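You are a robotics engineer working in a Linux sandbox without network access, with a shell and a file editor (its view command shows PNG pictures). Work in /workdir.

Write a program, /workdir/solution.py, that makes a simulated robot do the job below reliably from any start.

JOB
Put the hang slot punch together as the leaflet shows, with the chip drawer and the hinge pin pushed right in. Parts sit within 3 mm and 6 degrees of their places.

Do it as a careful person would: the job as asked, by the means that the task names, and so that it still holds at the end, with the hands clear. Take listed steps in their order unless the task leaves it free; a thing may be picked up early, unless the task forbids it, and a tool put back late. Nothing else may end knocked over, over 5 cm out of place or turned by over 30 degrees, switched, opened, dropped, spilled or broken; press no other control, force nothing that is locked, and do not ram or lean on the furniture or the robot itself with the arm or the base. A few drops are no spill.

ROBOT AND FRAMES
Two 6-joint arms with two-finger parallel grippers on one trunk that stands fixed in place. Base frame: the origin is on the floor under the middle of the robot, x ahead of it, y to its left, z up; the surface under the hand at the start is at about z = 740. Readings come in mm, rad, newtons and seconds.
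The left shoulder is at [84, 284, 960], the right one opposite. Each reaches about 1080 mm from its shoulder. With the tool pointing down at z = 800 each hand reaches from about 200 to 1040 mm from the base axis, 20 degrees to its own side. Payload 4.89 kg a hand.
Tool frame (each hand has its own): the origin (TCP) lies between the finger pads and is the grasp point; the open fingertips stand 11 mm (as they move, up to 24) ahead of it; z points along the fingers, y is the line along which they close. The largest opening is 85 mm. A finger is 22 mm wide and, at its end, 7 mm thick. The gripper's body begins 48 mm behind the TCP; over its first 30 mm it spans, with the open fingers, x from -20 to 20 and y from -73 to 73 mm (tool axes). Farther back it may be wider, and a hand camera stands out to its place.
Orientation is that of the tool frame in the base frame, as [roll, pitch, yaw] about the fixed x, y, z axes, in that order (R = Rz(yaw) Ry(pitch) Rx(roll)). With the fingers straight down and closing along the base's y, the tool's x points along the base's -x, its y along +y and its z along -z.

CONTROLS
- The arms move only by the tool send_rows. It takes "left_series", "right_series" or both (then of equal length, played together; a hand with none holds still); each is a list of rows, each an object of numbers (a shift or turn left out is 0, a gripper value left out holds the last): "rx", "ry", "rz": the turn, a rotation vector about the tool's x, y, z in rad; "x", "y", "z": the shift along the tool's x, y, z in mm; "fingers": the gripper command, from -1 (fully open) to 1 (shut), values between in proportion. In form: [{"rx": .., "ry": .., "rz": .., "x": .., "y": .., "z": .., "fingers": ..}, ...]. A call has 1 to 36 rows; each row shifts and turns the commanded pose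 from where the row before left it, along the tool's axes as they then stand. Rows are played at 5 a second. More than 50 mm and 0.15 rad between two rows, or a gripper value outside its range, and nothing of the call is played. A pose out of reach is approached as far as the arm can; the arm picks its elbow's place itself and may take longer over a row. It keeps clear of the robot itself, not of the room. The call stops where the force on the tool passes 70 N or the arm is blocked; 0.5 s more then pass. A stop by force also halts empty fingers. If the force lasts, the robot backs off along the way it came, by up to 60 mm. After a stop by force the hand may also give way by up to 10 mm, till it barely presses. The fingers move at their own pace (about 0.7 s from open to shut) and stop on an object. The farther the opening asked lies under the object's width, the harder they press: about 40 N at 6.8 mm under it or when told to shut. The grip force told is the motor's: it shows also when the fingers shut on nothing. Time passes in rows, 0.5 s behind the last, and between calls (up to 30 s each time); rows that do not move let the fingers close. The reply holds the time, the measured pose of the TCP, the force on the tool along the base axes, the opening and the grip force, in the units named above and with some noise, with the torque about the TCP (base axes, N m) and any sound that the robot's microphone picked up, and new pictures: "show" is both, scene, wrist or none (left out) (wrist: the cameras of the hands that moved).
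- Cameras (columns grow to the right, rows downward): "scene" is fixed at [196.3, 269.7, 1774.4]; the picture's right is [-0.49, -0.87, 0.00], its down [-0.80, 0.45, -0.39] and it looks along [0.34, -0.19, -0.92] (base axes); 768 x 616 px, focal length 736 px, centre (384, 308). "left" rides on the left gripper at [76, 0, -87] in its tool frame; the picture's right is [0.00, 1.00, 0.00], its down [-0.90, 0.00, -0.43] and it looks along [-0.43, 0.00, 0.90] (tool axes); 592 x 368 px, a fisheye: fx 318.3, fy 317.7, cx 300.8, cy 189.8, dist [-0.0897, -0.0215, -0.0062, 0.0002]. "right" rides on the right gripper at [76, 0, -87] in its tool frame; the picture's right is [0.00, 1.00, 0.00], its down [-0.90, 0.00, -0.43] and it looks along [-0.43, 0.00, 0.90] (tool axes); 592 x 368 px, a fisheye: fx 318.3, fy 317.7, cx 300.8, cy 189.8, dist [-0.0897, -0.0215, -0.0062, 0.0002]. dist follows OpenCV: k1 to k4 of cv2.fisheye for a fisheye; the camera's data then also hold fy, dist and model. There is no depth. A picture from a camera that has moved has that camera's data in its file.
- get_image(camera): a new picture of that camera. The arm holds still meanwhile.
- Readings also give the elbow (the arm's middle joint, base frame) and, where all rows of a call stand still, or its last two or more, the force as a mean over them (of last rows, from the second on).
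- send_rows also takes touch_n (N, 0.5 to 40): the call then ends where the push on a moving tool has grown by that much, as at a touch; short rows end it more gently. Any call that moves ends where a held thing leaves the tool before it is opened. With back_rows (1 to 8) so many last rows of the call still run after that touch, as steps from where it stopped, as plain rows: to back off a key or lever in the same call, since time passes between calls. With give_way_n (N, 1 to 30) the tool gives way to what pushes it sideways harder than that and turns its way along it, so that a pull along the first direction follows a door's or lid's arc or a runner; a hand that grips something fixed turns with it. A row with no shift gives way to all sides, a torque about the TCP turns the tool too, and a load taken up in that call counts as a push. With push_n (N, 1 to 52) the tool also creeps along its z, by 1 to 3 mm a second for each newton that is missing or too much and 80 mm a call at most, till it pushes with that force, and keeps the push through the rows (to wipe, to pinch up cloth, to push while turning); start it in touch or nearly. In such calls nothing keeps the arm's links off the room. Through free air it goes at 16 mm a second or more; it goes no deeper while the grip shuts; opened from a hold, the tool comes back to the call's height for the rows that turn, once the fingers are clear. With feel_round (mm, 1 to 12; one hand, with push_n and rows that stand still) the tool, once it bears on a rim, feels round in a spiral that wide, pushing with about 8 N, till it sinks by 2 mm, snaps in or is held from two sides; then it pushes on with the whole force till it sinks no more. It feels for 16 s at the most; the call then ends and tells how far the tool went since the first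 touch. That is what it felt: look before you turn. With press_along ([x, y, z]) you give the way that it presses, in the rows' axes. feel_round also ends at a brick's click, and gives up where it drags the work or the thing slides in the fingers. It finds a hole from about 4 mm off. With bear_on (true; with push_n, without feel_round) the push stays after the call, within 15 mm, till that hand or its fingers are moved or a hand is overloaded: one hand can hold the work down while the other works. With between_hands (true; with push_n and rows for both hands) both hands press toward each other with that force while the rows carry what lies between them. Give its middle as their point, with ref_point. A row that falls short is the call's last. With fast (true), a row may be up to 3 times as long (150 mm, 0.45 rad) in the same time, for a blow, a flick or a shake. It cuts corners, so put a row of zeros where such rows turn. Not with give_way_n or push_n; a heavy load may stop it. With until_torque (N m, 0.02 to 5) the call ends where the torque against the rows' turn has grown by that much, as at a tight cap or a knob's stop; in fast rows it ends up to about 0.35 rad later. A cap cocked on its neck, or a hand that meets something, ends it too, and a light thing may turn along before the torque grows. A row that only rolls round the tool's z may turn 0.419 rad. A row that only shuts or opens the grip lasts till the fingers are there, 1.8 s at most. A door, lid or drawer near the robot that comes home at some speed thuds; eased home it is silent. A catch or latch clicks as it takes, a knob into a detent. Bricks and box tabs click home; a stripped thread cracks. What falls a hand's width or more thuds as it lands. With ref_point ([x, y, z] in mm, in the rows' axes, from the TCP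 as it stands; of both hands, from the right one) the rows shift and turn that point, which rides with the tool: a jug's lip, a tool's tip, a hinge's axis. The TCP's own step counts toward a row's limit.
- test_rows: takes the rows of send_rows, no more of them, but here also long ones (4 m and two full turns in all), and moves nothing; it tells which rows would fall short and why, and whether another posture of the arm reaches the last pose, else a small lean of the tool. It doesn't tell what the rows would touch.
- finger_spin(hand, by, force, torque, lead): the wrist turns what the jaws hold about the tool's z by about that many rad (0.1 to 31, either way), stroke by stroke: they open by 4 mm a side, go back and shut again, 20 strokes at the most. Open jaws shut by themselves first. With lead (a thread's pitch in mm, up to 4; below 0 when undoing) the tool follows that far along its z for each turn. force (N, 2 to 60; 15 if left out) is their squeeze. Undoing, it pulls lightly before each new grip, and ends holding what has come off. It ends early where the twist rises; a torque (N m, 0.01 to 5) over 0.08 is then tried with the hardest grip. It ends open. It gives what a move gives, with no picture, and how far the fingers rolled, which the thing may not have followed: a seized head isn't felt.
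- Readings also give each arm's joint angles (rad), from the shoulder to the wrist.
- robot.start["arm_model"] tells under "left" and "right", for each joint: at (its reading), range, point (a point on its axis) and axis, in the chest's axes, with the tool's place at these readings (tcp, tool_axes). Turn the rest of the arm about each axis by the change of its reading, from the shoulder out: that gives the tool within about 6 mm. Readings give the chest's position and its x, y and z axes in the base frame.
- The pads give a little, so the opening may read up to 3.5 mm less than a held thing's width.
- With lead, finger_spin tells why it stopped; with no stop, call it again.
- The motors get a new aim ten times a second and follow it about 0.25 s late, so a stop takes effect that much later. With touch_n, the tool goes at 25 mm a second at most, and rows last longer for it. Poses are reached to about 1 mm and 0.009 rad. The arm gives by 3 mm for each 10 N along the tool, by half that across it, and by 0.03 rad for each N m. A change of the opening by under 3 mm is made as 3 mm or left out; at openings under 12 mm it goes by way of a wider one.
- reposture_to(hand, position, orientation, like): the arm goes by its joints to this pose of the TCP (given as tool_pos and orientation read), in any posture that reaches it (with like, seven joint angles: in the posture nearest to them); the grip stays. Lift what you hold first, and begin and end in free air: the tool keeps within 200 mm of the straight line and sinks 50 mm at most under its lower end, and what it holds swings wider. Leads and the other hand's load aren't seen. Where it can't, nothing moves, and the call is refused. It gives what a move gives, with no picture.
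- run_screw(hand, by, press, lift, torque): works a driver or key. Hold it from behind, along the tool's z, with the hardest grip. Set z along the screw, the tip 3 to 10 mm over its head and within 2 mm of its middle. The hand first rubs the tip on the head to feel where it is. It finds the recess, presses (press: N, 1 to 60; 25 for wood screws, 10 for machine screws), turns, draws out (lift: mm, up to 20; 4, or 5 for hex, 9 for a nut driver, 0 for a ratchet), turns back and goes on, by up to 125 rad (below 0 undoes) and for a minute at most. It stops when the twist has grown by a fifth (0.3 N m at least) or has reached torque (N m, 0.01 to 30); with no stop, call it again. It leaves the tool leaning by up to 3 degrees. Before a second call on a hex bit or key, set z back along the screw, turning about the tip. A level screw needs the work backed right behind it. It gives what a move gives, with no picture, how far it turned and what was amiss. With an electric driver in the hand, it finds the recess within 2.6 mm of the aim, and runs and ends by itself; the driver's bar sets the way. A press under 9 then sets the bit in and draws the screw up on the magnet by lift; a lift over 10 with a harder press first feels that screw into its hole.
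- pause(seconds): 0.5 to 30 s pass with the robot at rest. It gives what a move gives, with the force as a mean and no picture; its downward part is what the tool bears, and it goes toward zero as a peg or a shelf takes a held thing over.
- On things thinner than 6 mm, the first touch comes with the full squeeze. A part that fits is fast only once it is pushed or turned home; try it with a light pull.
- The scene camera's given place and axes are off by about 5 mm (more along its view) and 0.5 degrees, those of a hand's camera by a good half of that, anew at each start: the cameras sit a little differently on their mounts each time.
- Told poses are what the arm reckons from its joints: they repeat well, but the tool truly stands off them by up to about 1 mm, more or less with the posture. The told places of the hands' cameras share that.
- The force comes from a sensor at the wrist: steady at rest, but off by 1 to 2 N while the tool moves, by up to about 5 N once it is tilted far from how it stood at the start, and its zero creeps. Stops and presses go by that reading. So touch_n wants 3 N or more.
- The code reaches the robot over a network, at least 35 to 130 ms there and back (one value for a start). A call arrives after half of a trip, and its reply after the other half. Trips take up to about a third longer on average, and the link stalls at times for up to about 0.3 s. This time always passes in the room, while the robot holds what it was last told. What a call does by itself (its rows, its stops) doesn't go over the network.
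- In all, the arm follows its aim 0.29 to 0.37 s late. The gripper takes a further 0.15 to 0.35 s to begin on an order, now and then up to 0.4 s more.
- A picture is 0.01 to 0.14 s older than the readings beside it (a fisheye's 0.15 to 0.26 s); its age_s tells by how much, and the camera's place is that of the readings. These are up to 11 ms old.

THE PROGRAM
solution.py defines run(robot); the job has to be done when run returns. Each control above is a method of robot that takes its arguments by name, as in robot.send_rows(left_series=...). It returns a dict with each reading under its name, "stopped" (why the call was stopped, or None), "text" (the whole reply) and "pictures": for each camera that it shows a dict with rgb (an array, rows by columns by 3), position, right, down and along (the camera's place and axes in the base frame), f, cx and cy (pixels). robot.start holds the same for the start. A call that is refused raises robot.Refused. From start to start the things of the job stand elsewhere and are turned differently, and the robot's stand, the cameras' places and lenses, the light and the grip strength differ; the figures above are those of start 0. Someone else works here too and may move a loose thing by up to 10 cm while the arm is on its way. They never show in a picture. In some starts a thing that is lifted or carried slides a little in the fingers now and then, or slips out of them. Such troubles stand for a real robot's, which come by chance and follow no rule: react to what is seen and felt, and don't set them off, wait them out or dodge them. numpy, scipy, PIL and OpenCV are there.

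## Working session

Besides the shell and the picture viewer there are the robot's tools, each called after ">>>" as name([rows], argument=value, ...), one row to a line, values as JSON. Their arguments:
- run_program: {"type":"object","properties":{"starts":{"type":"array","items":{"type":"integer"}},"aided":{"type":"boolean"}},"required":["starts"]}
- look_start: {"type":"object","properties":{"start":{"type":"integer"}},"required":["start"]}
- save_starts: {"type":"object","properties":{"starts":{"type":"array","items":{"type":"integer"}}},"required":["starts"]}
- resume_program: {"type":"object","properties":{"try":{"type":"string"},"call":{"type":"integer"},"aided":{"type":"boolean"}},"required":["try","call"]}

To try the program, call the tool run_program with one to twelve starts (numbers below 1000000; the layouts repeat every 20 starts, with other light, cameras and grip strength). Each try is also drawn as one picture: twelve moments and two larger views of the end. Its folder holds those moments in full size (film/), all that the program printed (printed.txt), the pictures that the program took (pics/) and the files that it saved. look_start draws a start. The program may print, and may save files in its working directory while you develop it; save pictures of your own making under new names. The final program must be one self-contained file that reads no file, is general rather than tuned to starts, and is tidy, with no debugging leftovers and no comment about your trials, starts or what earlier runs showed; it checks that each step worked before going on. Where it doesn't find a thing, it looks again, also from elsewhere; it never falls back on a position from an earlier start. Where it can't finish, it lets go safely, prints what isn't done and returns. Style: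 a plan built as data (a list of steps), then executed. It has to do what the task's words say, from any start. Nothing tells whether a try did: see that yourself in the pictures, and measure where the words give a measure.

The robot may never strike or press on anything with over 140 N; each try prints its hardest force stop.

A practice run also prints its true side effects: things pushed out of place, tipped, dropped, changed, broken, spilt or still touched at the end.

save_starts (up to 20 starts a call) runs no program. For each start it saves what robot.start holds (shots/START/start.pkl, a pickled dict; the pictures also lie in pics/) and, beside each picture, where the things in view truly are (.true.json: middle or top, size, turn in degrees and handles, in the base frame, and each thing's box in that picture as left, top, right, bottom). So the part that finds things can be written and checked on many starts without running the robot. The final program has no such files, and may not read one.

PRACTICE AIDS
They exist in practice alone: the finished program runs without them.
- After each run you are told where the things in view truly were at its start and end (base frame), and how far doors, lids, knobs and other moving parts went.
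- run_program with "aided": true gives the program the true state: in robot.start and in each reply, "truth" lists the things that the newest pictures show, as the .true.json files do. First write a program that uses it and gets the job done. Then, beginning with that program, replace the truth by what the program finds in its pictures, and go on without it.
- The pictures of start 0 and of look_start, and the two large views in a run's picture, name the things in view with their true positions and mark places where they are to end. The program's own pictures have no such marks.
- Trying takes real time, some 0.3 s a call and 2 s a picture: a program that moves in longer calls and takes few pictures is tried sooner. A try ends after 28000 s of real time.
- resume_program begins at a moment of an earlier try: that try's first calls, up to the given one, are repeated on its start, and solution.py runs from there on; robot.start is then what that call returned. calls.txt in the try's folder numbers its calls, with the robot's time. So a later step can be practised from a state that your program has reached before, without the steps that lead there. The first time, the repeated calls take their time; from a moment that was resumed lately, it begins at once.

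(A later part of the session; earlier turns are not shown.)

```bash
cd /workdir; cat src/p8_skills.py
```

```text
# ------------------------------------------------------------------------------ handling parts

HOVER = 42.0            # how far short of a part the open fingers wait
STEEPEST = 58           # the most that a hand leans from straight down


class Handling:
    """Picks one part up, and sets it down at a free place in the stance in which it is best picked up."""

    def __init__(self, bench, finder, part):
        self.bench, self.finder, self.part = bench, finder, part
        self.arm, self.grasp, self.closed, self.failed = None, None, False, []

    @property
    def holding(self):
        return self.closed and abs(self.arm.opening - self.grasp.hold.width + 1) < 3.5

    @property
    def in_hand(self):
        return self.part.parent.T @ self.part.T

    def tilt_cost(self, hold, tool):
        """The cost of a grip for setting the part down: how far the hand would have to lean."""
        lean = angle(tool[:3, 2], -self.part.kind.stances[0].pose[2, :3])
        return hold.cost / 3 + lean / 6 + 2 * max(0, lean - 45)

    def picks(self, grip_cost):
        """Every way to take the part as it lies, the cheapest first: cost, hold, tool on the part and in the world."""
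        options, lying = [], self.part.world @ np.array(self.part.kind.twins)
        for hold, tool in self.part.kind.grips:
            picks = lying @ tool
            leans = np.degrees(np.arccos(-picks[:, 2, 2].clip(-1, 1)))
            rolls = np.degrees(np.arcsin(picks[:, 2, 1].clip(-1, 1)))
            costs = grip_cost(hold, tool) + (leans ** 2 + rolls ** 2) / 90 + 3 * (1 + picks[:, 0, 0])
            options += [(costs[i], hold, tool, picks[i])
                        for i in np.flatnonzero((leans < STEEPEST) & (abs(rolls) < 35) & (costs < np.inf))]
        return sorted(options, key=lambda option: option[0])

    def variants(self, arm, hold, tool, pick, near, budget):
        """The grasps about one pick that have room for the fingers and cost under `budget` more, the cheapest first."""
        bench, found = self.bench, []
        for aside in (0, -4, 4, -8, 8):
            for shy in np.arange(0, 4.3, 0.6):
                move = shift((aside, 0, -shy))
                cost = 3 * abs(aside) + 6 * shy + 60 * (shy > max(0, hold.depth - 0.5))
                if cost < budget and bench.clearance(pick @ move, hold.width, [bench.room, *near]) > 0.9:
                    break
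            else:
                continue
            if bench.clearance(pick @ move, hold.width + 5, [self.part]) < 1.6:
                continue
            for gap, narrowness in ((10, 0), (7, 2), (4, 14)):
                grasp = Grasp(arm, pick @ move, inv(tool @ move), hold, hold.width + 2 * gap)
                room = min(bench.clearance(grasp.pick @ shift(-back * Z), grasp.opening, near)
                           for back in (0, 14, 28, HOVER))
                if room > 0.7:
                    found.append((cost + narrowness + 8 * max(0, 8 - room), grasp))
                if room > 8:
                    break
        return sorted((option for option in found if option[0] < budget), key=lambda option: option[0])

    def choose_grasp(self, arm, grip_cost, suits=lambda grasp: True):
        """The cheapest grasp that the arm reaches, that has room for the fingers and that suits; or None."""
        bench, best, least = self.bench, None, np.inf
        near = [t for t in bench.known(but=self.part) if t is bench.mat or t.distances([self.part.centre])[0] < 220]
        for cost, hold, tool, pick in self.picks(grip_cost):
            if cost >= least:
                break
            cost += sum(80 / (1 + (apart(pick, other, 25) / 8) ** 2) for other in self.failed)
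            if cost < least and all(arm.reaches(pick @ shift(-back * Z), bench.room) for back in (0, HOVER)):
                more, grasp = next((option for option in self.variants(arm, hold, tool, pick, near, least - cost)
                                    if suits(option[1])), (0, None))
                if grasp and bench.gets_to(arm, grasp.opening, grasp.pick @ shift(-HOVER * Z), grasp.pick):
                    best, least = grasp, cost + more
        print('   grasp cost', round(least, 1))  # debug
        return best

    def take(self, grasp, views):
        """Goes to the part, looks once more, and grips it."""
        bench, part, arm, before = self.bench, self.part, grasp.arm, self.part.world
        self.arm = arm
        self.failed.append(grasp.pick)
        bench.park(bench.other(arm))
        bench.travel(arm, grasp.pick @ shift(-HOVER * Z), opening=grasp.opening)
        fit([part], views + [bench.picture(arm, shake=None)], (5,) + FINE, bench.known())
        pick = part.world @ inv(before) @ grasp.pick
        print('pick', arm.name, pick[:3, 3].round(1), np.round(lean_and_yaw(pick)[0], 2), round(lean_and_yaw(pick)[1]), grasp.hold.point, grasp.opening, 'moved', (pick - grasp.pick)[:3, 3].round(1), part.scores.round(2))  # debug
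        if part.scores.min() < 0.75 * GOOD_FIT * part.kind.clarity:
            raise Trouble(f'the {part.name} has moved')
        self.grasp = grasp
        if arm.move(pick @ shift(-6 * Z), pace=5, touch_n=8) and arm.move(pick, pace=2, touch_n=8):
            arm.settle(pick, (0, 0, 0))
        elif norm((arm.tool - pick)[:3, 3]) < 2.5:
            arm.go(shift(0.5 * Z) @ arm.aim)
        else:
            raise Trouble(f'the fingers met something by the {part.name}')
        miss = to_twist(inv(arm.tool) @ pick) * (1, 0, 1, 0, 1, 0)
        arm.grip(0)
        print('grip', arm.opening, arm.readings[arm.name + '_grip_force'], arm.force, miss.round(3))  # debug
        if abs(arm.opening - grasp.hold.width + 1) > 3.5:
            raise Trouble(f'the fingers missed the {part.name}')
        self.closed = True
        self.failed.pop()
        contact = shift(apply(grasp.in_hand, grasp.hold.point))
        part.put(inv(contact) @ grasp.in_hand, None, Frame(from_twist(miss) @ contact, part.kind.slip, arm.hand))

    def let_go(self):
        """Opens the fingers and draws them back."""
        arm, opening = self.arm, self.grasp.opening
        if arm.opening < opening - 2:
            arm.grip(min(opening, arm.opening + 11) if self.holding else opening)
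        self.grasp, self.closed = None, False
        arm.go(arm.aim @ shift(-HOVER * Z), pace=12)

    def set_down(self):
        bench, arm, part, in_hand = self.bench, self.arm, self.part, self.in_hand
        spot, up, options = bench.free_spot(arm, part), in_hand[:3, :3] @ part.kind.stances[0].pose[2, :3], []
        points = np.vstack([apply(in_hand, part.shape.corners), gripper_shape(round(arm.opening)).skin])
        for yaw, axis, lean in itertools.product(range(-180, 180, 30), (X, Y), range(-54, 55, 3)):
            R = turn(Z, yaw) @ DOWN @ turn(axis, lean)
            tool = placed(R, apply(in_hand, part.shape.centre), spot)
            tool[2, 3] += spot[2] - apply(tool, points)[:, 2].min()
            drop = apply(tool @ in_hand, part.shape.corners)[:, 2].min() - spot[2]
            options.append((angle(R[:3, :3] @ up, Z) + 4 * drop + abs(yaw) / 60, tool))
        for _, tool in sorted(options, key=lambda option: option[0]):
            if (bench.clearance(tool, self.grasp.opening, bench.known(but=part)) > 6
                    and all(arm.reaches(tool @ shift(-back * Z), bench.room) for back in (0, HOVER))
                    and bench.gets_to(arm, arm.opening + 11, tool, tool @ shift(-HOVER * Z))):
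                print('set down', part.name, spot, round(_, 1))  # debug
                bench.travel(arm, shift(6 * Z) @ tool, part)
                arm.move(shift(-2 * Z) @ tool, pace=1, touch_n=4)
                break
        else:
            raise Trouble(f'there is no place for the {part.name}')
        if not self.holding:
            raise Trouble(f'the {part.name} has slipped out of the fingers')
        part.lay(part.world)
        if angle(arm.tool[:3, :3] @ up, Z) > 20:
            part.lose(part.centre)
        part.stances = part.kind.stances
        self.let_go()

    def move_aside(self, looker, views):
        """Moves the part, just located, to a free place. False if the fingers cannot get at it."""
        grasp = self.choose_grasp(looker, self.tilt_cost) or self.choose_grasp(self.bench.other(looker), self.tilt_cost)
        if grasp:
            self.take(grasp, views)
            self.set_down()
        return bool(grasp)

    def recover(self):
        """Leaves the part lying free and the hand clear of it."""
        if self.grasp is None:
            return
        if self.holding:
            with suppress(Trouble):
                return self.set_down()
        if self.holding:
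            with suppress(Trouble):
                self.arm.move(shift((self.bench.floor - self.arm.aim[2, 3]) * Z) @ self.arm.aim, pace=3, touch_n=5)
        if self.closed:
            self.part.lose(self.part.centre)
        self.part.stances = self.part.kind.stances
        with suppress(Trouble):
            self.let_go()


# ------------------------------------------------------------------------------ fitting parts

FIRM_PUSH = 26.0        # N
WATCHER_SLACK = (1.5, 1.5, 1.5, 0.003, 0.003, 0.003)
LOOSE_PLAY = (5, 5, 5, 0.1, 0.1, 0.1)


class Fitting(Handling):
    """One step: a hand fetches the part and brings it to its seat while the other hand watches."""
    way = None          # in the body's frame: the direction in which the part goes in,
    camera_side = None  # the side from which the hand's own camera sees that best,
    lean = 0            # and how far the hand leans back from the body
    watch_yaw = 0

    def __init__(self, bench, finder, step, part):
        super().__init__(bench, finder, part)
        self.step, self.body, self.helping, self.viewpoint = step, bench.body, None, None
        self.done, self.failures = False, 0
        self.drawn_back = False     # it has caught and been drawn back, which may have disturbed the parts under it

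    @property
    def watcher(self):
        return self.bench.other(self.arm)

    def before_seat(self, gap, nudge=(0, 0, 0)):
        """The part's pose in the world when it still has `gap` to go."""
        return self.body.T @ shift(nudge - gap * self.way) @ self.step.seat

    def offset(self):
        """How the part stands to its seat: the way still to go, the shift across that way, and the turn (rad)."""
        seat = self.before_seat(0)
        twist = to_twist(inv(seat) @ self.part.like(seat))
        return -twist[:3] @ self.way, norm(cross(twist[:3], self.way)), norm(twist[3:])

    def within(self, gap):
        """Whether the part is in line with its seat and no farther than `gap` from it."""
        along, across, turned = self.offset()
        return -3 < along < gap and across < 2.4 and turned < max(0.085, 1.7 / self.part.shape.radius)

    # ---- fetching

    def grip_cost(self, hold, tool):
        off = angle(tool[:3, 2], apply(turn(X, self.lean), -Z))
        return hold.cost + off ** 2 / 45 + 40 * (tool[:3, 0] @ self.camera_side < 0) if off < 52 else np.inf

    def finger_room(self, grasp, gap):
        bench, tool = self.bench, self.before_seat(gap) @ inv(grasp.in_hand)
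        return bench.clearance(tool, grasp.hold.width + 10, [bench.room, *bench.known(but=self.part)])

    def suits(self, grasp):
        """Whether the part can go in while it is held so."""
        return (self.finger_room(grasp, self.step.enough - 0.5) > 0.3
                and grasp.arm.reaches(self.before_seat(self.step.start) @ inv(grasp.in_hand), self.bench.room))

    def move_other(self, other, points, room):
        """Moves another part aside, if a close look shows it within `room` of these points."""
        self.helping, sighting = Handling(self.bench, self.finder, other), self.finder.locate(other)
        if other.distances(points).min() < room and not self.helping.move_aside(*sighting):
            raise Trouble(f'the {other.name} is in the way')

    def fetch(self):
        """Takes the part so that it can go in, first moving it or its neighbour if need be. False if it is in."""
        bench, part = self.bench, self.part
        for _ in range(4):
            self.arm, views = self.finder.locate(part, self.only_arm)
            if self.within(self.step.enough if self.only_arm else self.flush):
                return False
            for arm in (self.arm,) if self.only_arm else (self.arm, self.watcher):
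                grasp = self.choose_grasp(arm, self.grip_cost, self.suits)
                if grasp:
                    self.take(grasp, views)
                    return True
            if not self.move_aside(self.arm, views):
                points = apply(part.world, part.shape.points)
                gaps = {other: other.distances(points).min() for other in bench.loose(but=part)}
                if min(gaps.values(), default=np.inf) > 30:
                    break
                self.move_other(min(gaps, key=gaps.get), points, 30)
        raise Trouble(f'the fingers cannot get at the {part.name}')

    def recover(self):
        if self.helping:
            self.helping.recover()
        super().recover()

    # ---- going in

    def two_views(self):
        """What both hands see of the body, which is followed in these views."""
        bench = self.bench
        bench.face(self.watcher, apply(self.body.T, self.step.focus),
                   heading(self.body.T) - self.watcher.side * self.watch_yaw, -28, 220)
        views = [bench.picture(self.arm, shake=None), bench.picture(self.watcher, WATCHER_SLACK)]
        bench.track_body(views)
        return views

    def measure(self):
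        """Measures the held part and the body together."""
        if not self.holding:
            raise Trouble(f'the {self.part.name} has slipped out of the fingers')
        part, contact, known = self.part, self.part.parent, self.bench.known()
        views, contact.prior = self.two_views(), contact.T
        was = contact.T  # debug
        if contact.slack:
            refit(part, contact, np.multiply(contact.slack, (1.5, 0, 1.5, 0, 1, 0)), views, known)
            fit([part, self.body], views, FINE, known)
        print('  measure', part.scores.round(2), 'slip', to_twist(inv(was) @ contact.T).round(3), 'body', self.body.scores.round(2), to_twist(self.body.T).round(3))  # debug

    def line_up(self, nudge):
        """Brings the held part in line with its seat, looking again after every large correction."""
        arm = self.arm
        for _ in range(4):
            self.measure()
            held = replace(self.grasp, in_hand=self.in_hand)
            if norm(to_twist(inv(self.grasp.in_hand) @ held.in_hand)[3:]) > 0.2 and not self.suits(held):
                raise Trouble(f'the {self.part.name} has turned in the fingers')
            ready = self.before_seat(self.step.start, nudge)
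            off = to_twist(inv(self.part.world) @ ready)
            arm.settle(ready @ inv(self.in_hand), apply(self.in_hand, self.step.lead), self.body.T[:3, :3] @ self.way)
            print('  off', off.round(3), 'left', to_twist(inv(ready) @ self.part.world).round(3))  # debug
            if norm(off * np.r_[1 - abs(self.way), 60, 60, 60]) < 3:
                return

    def advance(self, stages):
        """Moves the held part in by stages (gap, pace, force) till a touch; gives the gap that is left."""
        arm, way = self.arm, self.body.T[:3, :3] @ self.way
        for gap, pace, force in stages:
            free = arm.move(shift((self.offset()[0] - gap) * way) @ arm.aim, pace=pace, touch_n=force)
            print('  gap', round(self.offset()[0], 1), 'force', arm.force, self.watcher.force, 'free' if free else 'STOP')  # debug
            if not free:
                break
        return self.offset()[0]

    def insert(self):
        """Lines the part up and moves it in; where it catches, it is drawn back and tried a little aside."""
        step, arm = self.step, self.arm
        if not self.within(step.start):
            self.bench.travel(arm, self.before_seat(step.start + 4, 4 * Z) @ inv(self.in_hand), self.part)
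        for nudge in step.nudges:
            self.line_up(np.array(nudge))
            ready = arm.aim
            if self.go_in() < step.enough:
                self.part.put(inv(self.body.T) @ self.part.world, None, self.body)
                self.part.fitted = True
                return self.let_go()
            self.drawn_back = True
            self.come_back(ready)
        raise Trouble(f'the {self.part.name} does not go in')

    def come_back(self, ready):
        self.arm.go(ready, pace=4)

    def inspect(self):
        """Looks at the part, let go, from two sides, and makes sure that it sits in its place."""
        part = self.part
        score = Search(self.bench, part, self.two_views()).on_track(part.track[:6]).score
        print('  inspect', part.name, round(score, 2), part.scores.round(2), np.round(self.offset(), 3), self.body.scores.round(2), to_twist(self.body.T).round(3))  # debug
        if score + HEAD_START < SURE_FIT or not self.within(self.flush):
            part.lay(part.world)
            part.stances = part.kind.stances
            raise Trouble(f'the {part.name} does not sit in its place')

    def attempt(self):
        if not self.bench.body_known:
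            self.finder.find_body()
        if self.helping and self.helping.part.T is None:
            self.finder.locate(self.helping.part)
        self.clear_way()
        fetched = self.fetch()
        if fetched:
            self.insert()
        seen_in_place = not fetched and self.within(self.flush)
        self.press_home()
        if seen_in_place:
            self.part.put(self.step.seat, None, self.body)
        else:
            self.inspect()
        self.viewpoint = inv(self.body.T) @ self.arm.aim
        self.done, self.drawn_back, self.part.fitted = True, False, True

    def check_again(self):
        """Makes sure that the part is still in its place. If it is not, the step has to be done again."""
        self.bench.park(self.watcher)
        self.bench.travel(self.arm, self.body.T @ self.viewpoint)
        self.done, self.drawn_back = False, True
        self.inspect()
        self.done, self.drawn_back = True, False


class LowerIn(Fitting):
    """Sets a part down on the posts."""
    way, camera_side, watch_yaw, flush, only_arm = -Z, -X, 75, 2.5, None

    @staticmethod
    def play(gap):
        """How much the part may shift and tilt when it is let go `gap` before its seat."""
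        return LOOSE_PLAY

    def clear_way(self):
        """From above, nothing is in the way."""

    def go_in(self):
        return self.advance([(self.step.start - 8, 1.0, self.step.touch), (-2, 2.2, 7)])

    def press_home(self):
        """Its weight keeps it down."""


class RockIn(LowerIn):
    """Sets a part down between the cheeks: one edge dips in first and is drawn up to its cheek, the other follows."""
    flush = 1.0

    def go_in(self):
        arm, (along, across) = self.arm, self.body.T[:3, :2].T
        ready, weight = arm.aim, arm.force[2]
        edge = apply(self.part.world, self.step.lead)
        dip = edge[2] - self.bench.floor - CHEEK_TOP + 2.9

        def rocked(roll, aside, down):
            return shift(aside * across - down * Z) @ placed(turn(along, roll), edge, edge) @ ready

        entered = (arm.move(rocked(6, 2.4, 0), rocked(6, 2.4, dip), pace=1.5, touch_n=self.step.touch)
                   and arm.move(rocked(6, -1.6, dip), pace=1.5)
                   and arm.move(rocked(0, -1.6, dip), rocked(0, -0.4, dip + 4), pace=1, touch_n=self.step.touch))
        print('  rock', entered, round(self.offset()[0], 1), arm.force, weight, arm.readings['stopped'])  # debug
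        return self.advance([(-2, 2.2, 7)]) if entered and arm.force[2] < weight + 2.7 else self.offset()[0]


class SlideIn(Fitting):
    """Slides a part in from the right and presses it home, while the left hand backs the body."""
    way, camera_side, lean, watch_yaw, flush = Y, Y, 12, 45, 1.2

    @staticmethod
    def play(gap):
        """The deeper the part is in, the less it can shift and tilt."""
        return np.minimum(np.multiply((0.4, 4, 0.4, 0.002, 0.002, 0.002), 1 + (gap / 14) ** 2), LOOSE_PLAY)

    @property
    def only_arm(self):
        return self.bench.right

    def pusher(self, gap):
        """The right hand's pose as its shut fingers touch the end of the part, `gap` before the seat."""
        x, _, z = self.step.focus
        butt = self.step.seat[1, 3] + self.part.shape.corners[:, 1].min() - gap
        return self.body.T @ placed(turn(X, 15) @ turn(Z, 90) @ DOWN, (-FINGER_HALF_WIDTH, 0, fingertip(0)),
                                    (x, butt, z))

    def backer(self, gap):
        """The left hand's pose with its fingertips `gap` from the body's far side, in line with the push."""
        x, _, z = self.step.focus
        return self.body.T @ placed(turn(X, -22) @ turn(Z, -90) @ DOWN, (-FINGER_HALF_WIDTH, 0, fingertip(10)),
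                                    (x, BODY_SIDE + gap, max(z, 15)))

    def suits(self, grasp):
        backer, tool = Frame(self.backer(0), shape=gripper_shape(10)), self.before_seat(7) @ inv(grasp.in_hand)
        return super().suits(grasp) and all(
            self.bench.clearance(tool @ shift(-back * Z), grasp.opening, [backer]) > 12 for back in (0, HOVER))

    def clear_way(self):
        """Moves other parts out of the lane in which the part and the fingers will go.

        The more often the step has failed, the less it trusts what it knows of their places."""
        bench, gaps = self.bench, np.arange(0, self.step.start + 10, 8)
        lane = np.vstack([apply(self.before_seat(gap), self.part.shape.points[::2]) for gap in gaps]
                         + [apply(self.pusher(gap - 10), gripper_shape(34).skin) for gap in gaps]
                         + [apply(self.backer(gap), gripper_shape(10).skin) for gap in (0, 15)])
        for other in bench.parts:
            if other is not self.part and not other.fitted:
                gap = 100 if other.T is None else other.distances(lane).min()
                print('   lane', other.name, round(gap)) if gap < 30 else 0  # debug
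                if gap < 11 + 45 * self.failures:
                    self.move_other(other, lane, 5)

    def back_body(self):
        if apart(self.watcher.aim, self.backer(0.7), 50) > 6:
            self.bench.travel(self.watcher, self.backer(12), opening=10)
            self.watcher.move(self.backer(0.7), pace=2.5, touch_n=6)

    def unback_body(self):
        self.watcher.go(shift(15 * self.body.T[:3, 1]) @ self.watcher.aim, pace=5)

    def go_in(self):
        step = self.step
        roomy = (gap for gap in np.arange(7, step.enough, 2) if self.finger_room(self.grasp, gap) > 2)
        short = next(roomy, step.enough - 2)
        self.back_body()
        return self.advance([(step.start - 9, 3, step.touch), (step.start - 17, 1.0, step.touch), (short, 2.2, 16)])

    def come_back(self, ready):
        super().come_back(ready)
        self.unback_body()

    def press_home(self):
        """Pushes the part's end with the shut fingers. The push grows and fades slowly, so that nothing is jolted."""
        bench, arm, gap, way = self.bench, self.arm, max(0, self.offset()[0]), self.body.T[:3, 1]
        arm.go(shift(-(gap + 18) * way) @ arm.aim)
        self.back_body()
        bench.travel(arm, self.pusher(gap + 16), opening=0)
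        unloaded = arm.force
        arm.move(self.pusher(gap + 4), pace=4, touch_n=15)
        for overshoot in range(6, 30, 3):
            free = arm.move(self.pusher(-overshoot), pace=1.2, touch_n=FIRM_PUSH)
            print('  push', overshoot, ((arm.tool - self.pusher(0))[:3, 3] @ way).round(1), (arm.force - unloaded).round(1), self.watcher.force, self.watcher.tool[:3, 3], arm.readings['stopped'])  # debug
            if not free or (unloaded - arm.force) @ way > FIRM_PUSH:
                break
        arm.go(self.pusher(gap + 16), pace=1.5)
        self.unback_body()
        self.part.put(self.step.seat, None, self.body)
        self.part.fitted = True
        bench.face(arm, apply(self.body.T, self.step.focus), heading(self.body.T) + 40, -5, 200)
```

```bash
cd /workdir; grep -n "" runs/020_start160/debug.txt | cut -c1-220 | sed -n 128,200p; cat src/p6_bench.py
```

```text
128:[272]   gap 3.9 force [-2.7 -1.1 -2. ] [ 0.6 -0.6  0.9] free
129:[273]   gap 0.0 force [-1.3 -1.   2.5] [ 0.6 -0.7  0.9] free
130:[277]   track punch head [0.76 0.18 0.29] [-0.082 -0.224  0.114  0.007 -0.026  0.005]
131:[277]   inspect punch head 0.76 [0.33 0.38] [0.114 0.238 0.027] [0.76 0.67] [574.181  70.92  745.635  -0.      0.002   0.053]
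132:[277] == slot punch lever
133:[284] found slot punch lever [650.5 -13.6 752.7] [ 0.143 -0.001  0.99 ] -161 [0.76 0.74] 0.74
134:[286]    grasp cost 107.2
135:[289] pick right [675.9  -4.9 767.4] [-0.05  0.14  0.  ] 19 (-70, 0, 8) 70 moved [ 0.2  0.  -0.2] [0.76 0.74 0.58]
136:[293] grip 56.2 22.5 [-0.7  0.4  1. ] [ 0.115 -0.     0.141  0.    -0.001  0.   ]
137:[299] slot punch lever: the body is not where it was
138:[301] set down slot punch lever [ 590.39705467 -216.44594226  745.1742244 ] 0.9
139:[306] == clearing the left hand
140:[306] == clearing the right hand
141:[307] == slot punch lever
142:[311] body [608. 134. 746.] [562.582 116.122 746.      0.      0.      0.351] 0.38
143:[315] body [608. 134. 746.] [561.993 117.39  746.      0.      0.      0.384] 0.36
144:[319] body [608. 134. 746.] [561.779 123.301 746.     -0.     -0.     -2.776] 0.22
145:[319] slot punch lever: the body is not to be seen
146:[319] == clearing the left hand
147:[320] == clearing the right hand
148:[320] == slot punch lever
149:[324] body [608. 134. 746.] [562.601 116.283 746.      0.      0.      0.364] 0.4
150:[328] body [608. 134. 746.] [562.285 117.052 746.      0.      0.      0.4  ] 0.41
151:[334] found slot punch lever [ 575.2 -216.   752.3] [ 0.151 -0.008  0.988] -179 [0.68 0.59] 0.62
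152:[335]    grasp cost 40.9
153:[337] pick right [ 565.3 -216.1  772.5] [0.   0.15 0.  ] 1 (-33, 0, 8) 76 moved [-0.   0.1  0.1] [0.69 0.58 0.58]
154:[342] grip 56.2 23.1 [-0.4  0.3  0.5] [-0.186 -0.     0.238  0.     0.005  0.   ]
155:[349]   measure [0.42 0.85] slip [-1.466 -1.024 -0.977  0.013 -0.007  0.002] body [0.79 0.59] [563.189 117.563 746.108  -0.     -0.      0.417]
156:[350]   off [ 2.441 -0.455 -9.23  -0.019 -0.009  0.019] left [-0.195  0.164  1.06   0.001  0.002 -0.001]
157:[352]   measure [0.71 0.84] slip [-0.506 -0.367  1.265  0.005 -0.003  0.002] body [0.84 0.61] [562.927 117.553 745.601   0.001  -0.002   0.414]
158:[353]   off [ 0.335 -0.638 -0.106 -0.005 -0.007 -0.   ] left [-0.103 -0.128  0.786  0.002 -0.002 -0.001]
159:[356]   rock True 12.9 [ 0.1  0.2 -0.5] -0.8 None
160:[357]   gap -1.0 force [-0.5  0.4  1.1] [-2.4 -0.6  0.1] free
161:[361]   track slot punch lever [0.73 0.34 0.13 0.12 0.08 0.09] [-0.262  0.141 -1.272  0.004  0.005  0.002]
162:[361]   inspect slot punch lever 0.73 [0.2 0.1] [-1.272  0.297  0.007] [0.85 0.67] [562.888 117.574 746.302   0.001  -0.001   0.413]
163:[361] == hinge pin
164:[369] found hinge pin [ 407.8 -215.   750.8] [-0.002 -0.039  0.999] 10 [0.68 0.69] 0.68
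165:[371]    grasp cost 26.4
166:[373] pick right [ 415.6 -262.2  772.3] [0.06 0.01 0.  ] -80 (0, -16, 0) 27.6 moved [-0.6  0.3  0.5] [0.67 0.69 0.54]
167:[379] grip 14.0 23.1 [ 0.5 -0.6  0.2] [-0.548  0.     0.119 -0.    -0.003  0.   ]
168:[385]   measure [0.48 0.69] slip [ 1.738 -0.619 -0.875 -0.001 -0.034  0.006] body [0.63 0.73] [563.347 117.137 745.445   0.001  -0.      0.414]
169:[387]   off [-0.151  1.53  -6.096  0.03   0.001  0.01 ] left [ 0.08   0.223 -0.181  0.005 -0.003 -0.001]
170:[389]   measure [0.43 0.68] slip [-0.05  -0.115 -0.256 -0.    -0.002  0.004] body [0.66 0.73] [563.348 116.945 745.641   0.001  -0.      0.415]
171:[391]   off [ 0.056 -0.269  0.152 -0.003  0.003  0.006] left [-0.014  0.361 -0.252  0.003 -0.003 -0.006]
172:[394]   gap 79.2 force [ 0.4 -0.9  0. ] [-1.6  0.1 -0.9] free
173:[395]   gap 70.8 force [ 0.3 -1.   0.3] [-1.6  0.1 -0.9] free
174:[396]   gap 7.1 force [4.2 0.1 0.2] [-1.5 -0.2 -0.5] free
175:[402]   push 6 3.0 [ 6.1 -7.4  0.4] [-3.6  3.2 -0.5] [579.6 190.1 823.7] None
176:[403]   push 9 4.5 [  8.4 -12.1   0.7] [-5.7  7.5 -0.2] [579.3 190.9 823.8] None
177:[404]   push 12 5.7 [ 10.2 -15.6   1.1] [-7.   9.9 -0.2] [578.8 192.  823.8] None
178:[405]   push 15 7.0 [ 11.6 -20.    1. ] [-8.4 13.9  0. ] [578.6 192.9 823.6] None
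179:[406]   push 18 8.6 [ 12.9 -24.3   1.5] [-9.8 17.3  0.1] [578.5 194.2 823.6] None
180:[415]   track hinge pin [0.57 0.28 0.17 0.2  0.13 0.04] [-0.125 -0.281 -0.389  0.     0.    -0.   ]
181:[415]   inspect hinge pin 0.57 [0.05 0.16] [0.281 0.409 0.   ] [0.56 0.81] [562.99  121.715 746.415   0.001   0.      0.413]
182:[415] == last look at the chip drawer
183:[421]   track chip drawer [0.66 0.3  0.22 0.13 0.12 0.08] [-0.099 -1.287  0.074 -0.     0.    -0.   ]
184:[421]   inspect chip drawer 0.66 [0.11 0.28] [1.287 0.124 0.   ] [0.56 0.61] [563.2   121.791 746.032   0.001  -0.001   0.414]
185:[421] last look at the chip drawer: the chip drawer does not sit in its place
186:[421] == chip drawer
187:[428]   track chip drawer [0.8  0.34 0.2  0.1  0.16 0.08 0.04 0.05 0.11 0.02 0.02 0.04] [-0.072 -1.524 -0.008  0.    -0.    -0.   ]
188:[428] found chip drawer [549.8 100.9 755.8] [0. 0. 1.] 24 [0.19 0.35] 0.97
189:[434]   push 6 3.1 [ 2.7 -6.7 -0.8] [-2.2  1.3 -0.6] [520.5 168.  778.7] None
190:[435]   push 9 4.5 [  3.9 -12.3  -0.4] [-3.3  5.5 -0.3] [520.1 169.2 778.8] None
191:[436]   push 12 6.1 [  5.4 -17.2  -0.5] [-4.8  9.2  0.3] [519.8 170.5 778.9] None
192:[437]   push 15 7.6 [  7.  -20.4  -0.3] [-6.6 12.9  0.5] [519.3 171.5 778.9] None
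193:[438]   push 18 9.1 [  9.7 -24.4   1.3] [-8.8 16.8  0.7] [518.7 172.4 778.7] None
194:[446]   track chip drawer [0.63 0.2  0.15 0.07 0.12 0.1 ] [-0.158  0.306  0.238 -0.    -0.    -0.   ]
195:[446]   inspect chip drawer 0.63 [0.14 0.18] [-0.306  0.285  0.001] [0.51 0.7 ] [561.299 126.447 745.62    0.001  -0.002   0.416]
196:[446] == last look at the hinge pin
197:[452]   track hinge pin [0.6  0.28 0.17 0.2  0.15 0.04] [-0.085 -0.463 -0.371  0.     0.    -0.   ]
198:[452]   inspect hinge pin 0.6 [0.05 0.16] [0.463 0.38  0.   ] [0.57 0.81] [561.556 126.96  746.362   0.001   0.      0.412]
199:[452] == clearing the left hand
200:[453] == clearing the right hand
# --------------------------------------------------------------------------------- the bench

TABLE_HEIGHT = 740.0
TRAVEL_HEIGHT = 84.0    # above the mat: clear of the finished punch
GOOD_FIT = 0.4


class Bench:
    """The two arms, what is known of the things on the table, and the ways to move and look among them."""

    def __init__(self, robot, parts):
        self.robot, self.readings = robot, dict(robot.start)
        self.left, self.right = self.arms = [Arm(robot, self.readings, name) for name in ('left', 'right')]
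        self.body, self.parts = Part(BODY), parts
        self.mat = Frame(None, shape=mat_shape())
        self.rests = Frame(LEVEL, parent=self.mat, shape=mat_shape(rim=False))
        self.room = Frame(LEVEL, parent=self.mat, shape=room_shape())
        self.floor, self.body_known = TABLE_HEIGHT + MAT_THICKNESS, False

    def known(self, but=None):
        return [t for t in (self.body, self.mat, *self.parts) if t.T is not None and t is not but]

    def upstanding(self, but=None):
        return [self.rests if thing is self.mat else thing for thing in self.known(but)]

    def loose(self, but=None):
        return [part for part in self.parts if part.T is not None and not part.fitted and part is not but]

    def other(self, arm):
        return self.right if arm is self.left else self.left

    def nearer(self, spot):
        return self.left if spot[1] > self.body.centre[1] else self.right

    def clearance(self, tool, opening, things):
        skin = apply(tool, gripper_shape(round(opening)).skin)
        return min(thing.distances(skin).min() for thing in things)

    def way(self, arm, target, load=None):
        """Up, and across above everything on the mat and away from the leaflet, till over the target."""
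        points = gripper_shape(0 if load is None else round(arm.opening)).skin
        if load is not None:
            points = np.vstack([points, apply(load.parent.T @ load.T, load.shape.corners)])
        hang = max(-(points @ T[2, :3]).min() for T in [arm.aim, *glide(arm.aim, target, 100)])
        height = self.floor + TRAVEL_HEIGHT + hang
        start, end = (shift(max(0, height - T[2, 3]) * Z) @ T for T in (arm.aim, target))
        if start[2, 3] > end[2, 3] + 100:
            end = shift((start[2, 3] - end[2, 3]) * Z) @ end
        if angle(start[:3, 0], end[:3, 0]) < 30:
            return start, end
        return start, *(shift(min(0, self.mat.T[0, 3] + 60 - T[0, 3]) * X) @ T for T in (start, end)), end

    def travel(self, arm, target, load=None, opening=None):
        way = self.way(arm, target, load)
        if load is None:
            arm.go(*way, target, pace=45, opening=opening)
        else:
            arm.go(*way, shift(min(25, way[-1][2, 3] - target[2, 3]) * Z) @ target, pace=28)
            arm.go(target, pace=5, touch_n=10)

    def gets_to(self, arm, opening, target, further):
        """Whether the hand can travel to the target and go on from there, once the other arm is parked."""
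        self.park(self.other(arm))
        stops, other = (*self.way(arm, target), target, further), self.other(arm).gripper
        return all(self.clearance(T, opening, [self.room]) > -2 and self.clearance(T, opening, [other]) > 35
                   for A, B in zip(stops, stops[1:]) for T in glide(A, B, 60)) and arm.allows(*stops)

    def park(self, arm):
        spot = (430, self.mat.T[1, 3] + arm.side * 350, self.floor + 300)
        if norm(arm.aim[:3, 3] - spot) > 5:
            self.travel(arm, shift(spot) @ DOWN)

    def free_spot(self, arm, part):
        """The most open place on the arm's end of the mat."""
        spots = lattice(apply(self.mat.T, (0, arm.side * 250, 0)), (100, 80), 10).reshape(-1, 3)
        room = np.min([thing.distances(spots + 3 * Z) for thing in self.known(but=part)], 0)
        return spots[np.minimum(room, (MAT_HALF - abs(apply(inv(self.mat.T), spots)[:, :2])).min(1)).argmax()]

    def picture(self, arm, shake=ARM_SLACK):
        view = View(self.robot.get_image(camera=arm.name)['pictures'][arm.name], arm.mount,
                    [a.gripper for a in self.arms])
        view.shake.slack = shake
        return view

    def face(self, arm, target, yaw, lean, distance, past=(), unlike=()):
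        """Points the hand camera at the target, from as near the asked pose as is free.

        If it can, it sees `past` these things, and from another side than the views in `unlike`."""
        ways = []
        for more, share, veer in itertools.product((0, 30, 60, 100, 150), (1, 0.6, 0), (0, 20, -20, 45, -45, 90, -90)):
            R = turn(Z, yaw + veer) @ DOWN @ turn(Y, lean * share)
            tool = placed(R, apply(CAMERA_IN_TOOL, (distance + more) * Z), target)
            eye = (tool @ CAMERA_IN_TOOL)[:3, 3]
            hidden = any(thing.hides([target], eye, -7)[0] for thing in past)
            alike = any(angle(eye - target, view.world[:3, 3] - target) < 18 for view in unlike)
            ways.append((more + 150 * (1 - share) + 1.5 * abs(veer) + 200 * hidden + 150 * alike, tool))
        for _, tool in sorted(ways, key=lambda way: way[0]):
            if (self.clearance(tool, WIDEST, [self.room, self.body]) > 15 and arm.reaches(tool, self.room)
                    and self.clearance(tool, WIDEST, [self.other(arm).gripper]) > 35):
                if apart(tool, arm.aim, 100) < 8:
                    return
                if arm.allows(*self.way(arm, tool), tool):
                    return self.travel(arm, tool, opening=WIDEST)
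        raise Trouble(f'the {arm.name} camera cannot get a view')

    def look(self, arm, *where, **how):
        self.face(arm, *where, **how)
        return self.picture(arm)

    def level_body(self, T):
        self.body.put(placed(turn(Z, heading(T)), (0, 0, 0), (*T[:2, 3], self.floor)), BODY_SLACK)

    def track_body(self, views):
        """Follows the body, which stands loose, in new views."""
        self.level_body(self.body.T)
        if refit(self.body, self.body, (14, 14, 0, 0, 0, 0.14), views, self.known()) < 0.85 * GOOD_FIT:
            self.level_body(self.body.prior)
            self.body_known = False
            raise Trouble('the body is not where it was')

    def calibrate(self, arm):
        """Finds how the hand camera sits on its mount, from four views of the body."""
        body, views, guess = self.body, [], self.body.T
        for yaw, lean in ((0, 0), (0, 28), (-85 * arm.side, -18), (60 * arm.side, 5)):
            self.face(arm, apply(guess, body.shape.centre), yaw, lean, 190)
            view = self.picture(arm, shake=None)
            body.put(guess, (10, 10, 10, 0.05, 0.05, 0.2))
            refit(body, body, (12, 12, 6, 0, 0, 0.05), [view], self.known())
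            view.shake.T, view.shake.slack = inv(view.world) @ guess @ inv(body.T) @ view.world, ARM_SLACK
            views.append(view)
        arm.mount.slack = (2.5, 2.5, 3.5, 0.005, 0.005, 0.005)
        self.level_body(guess)
        fit([body], views, (3,) + FINE, self.known())
        arm.mount.slack = None
        print('mount', arm.name, to_twist(arm.mount.T).round(4), 'body', to_twist(body.T).round(3), body.scores.round(2))  # debug
        if body.scores.min() < GOOD_FIT:
            arm.mount.T = arm.mount.prior
            raise Trouble(f'the {arm.name} camera does not make out the body')
        self.level_body(body.T)
```

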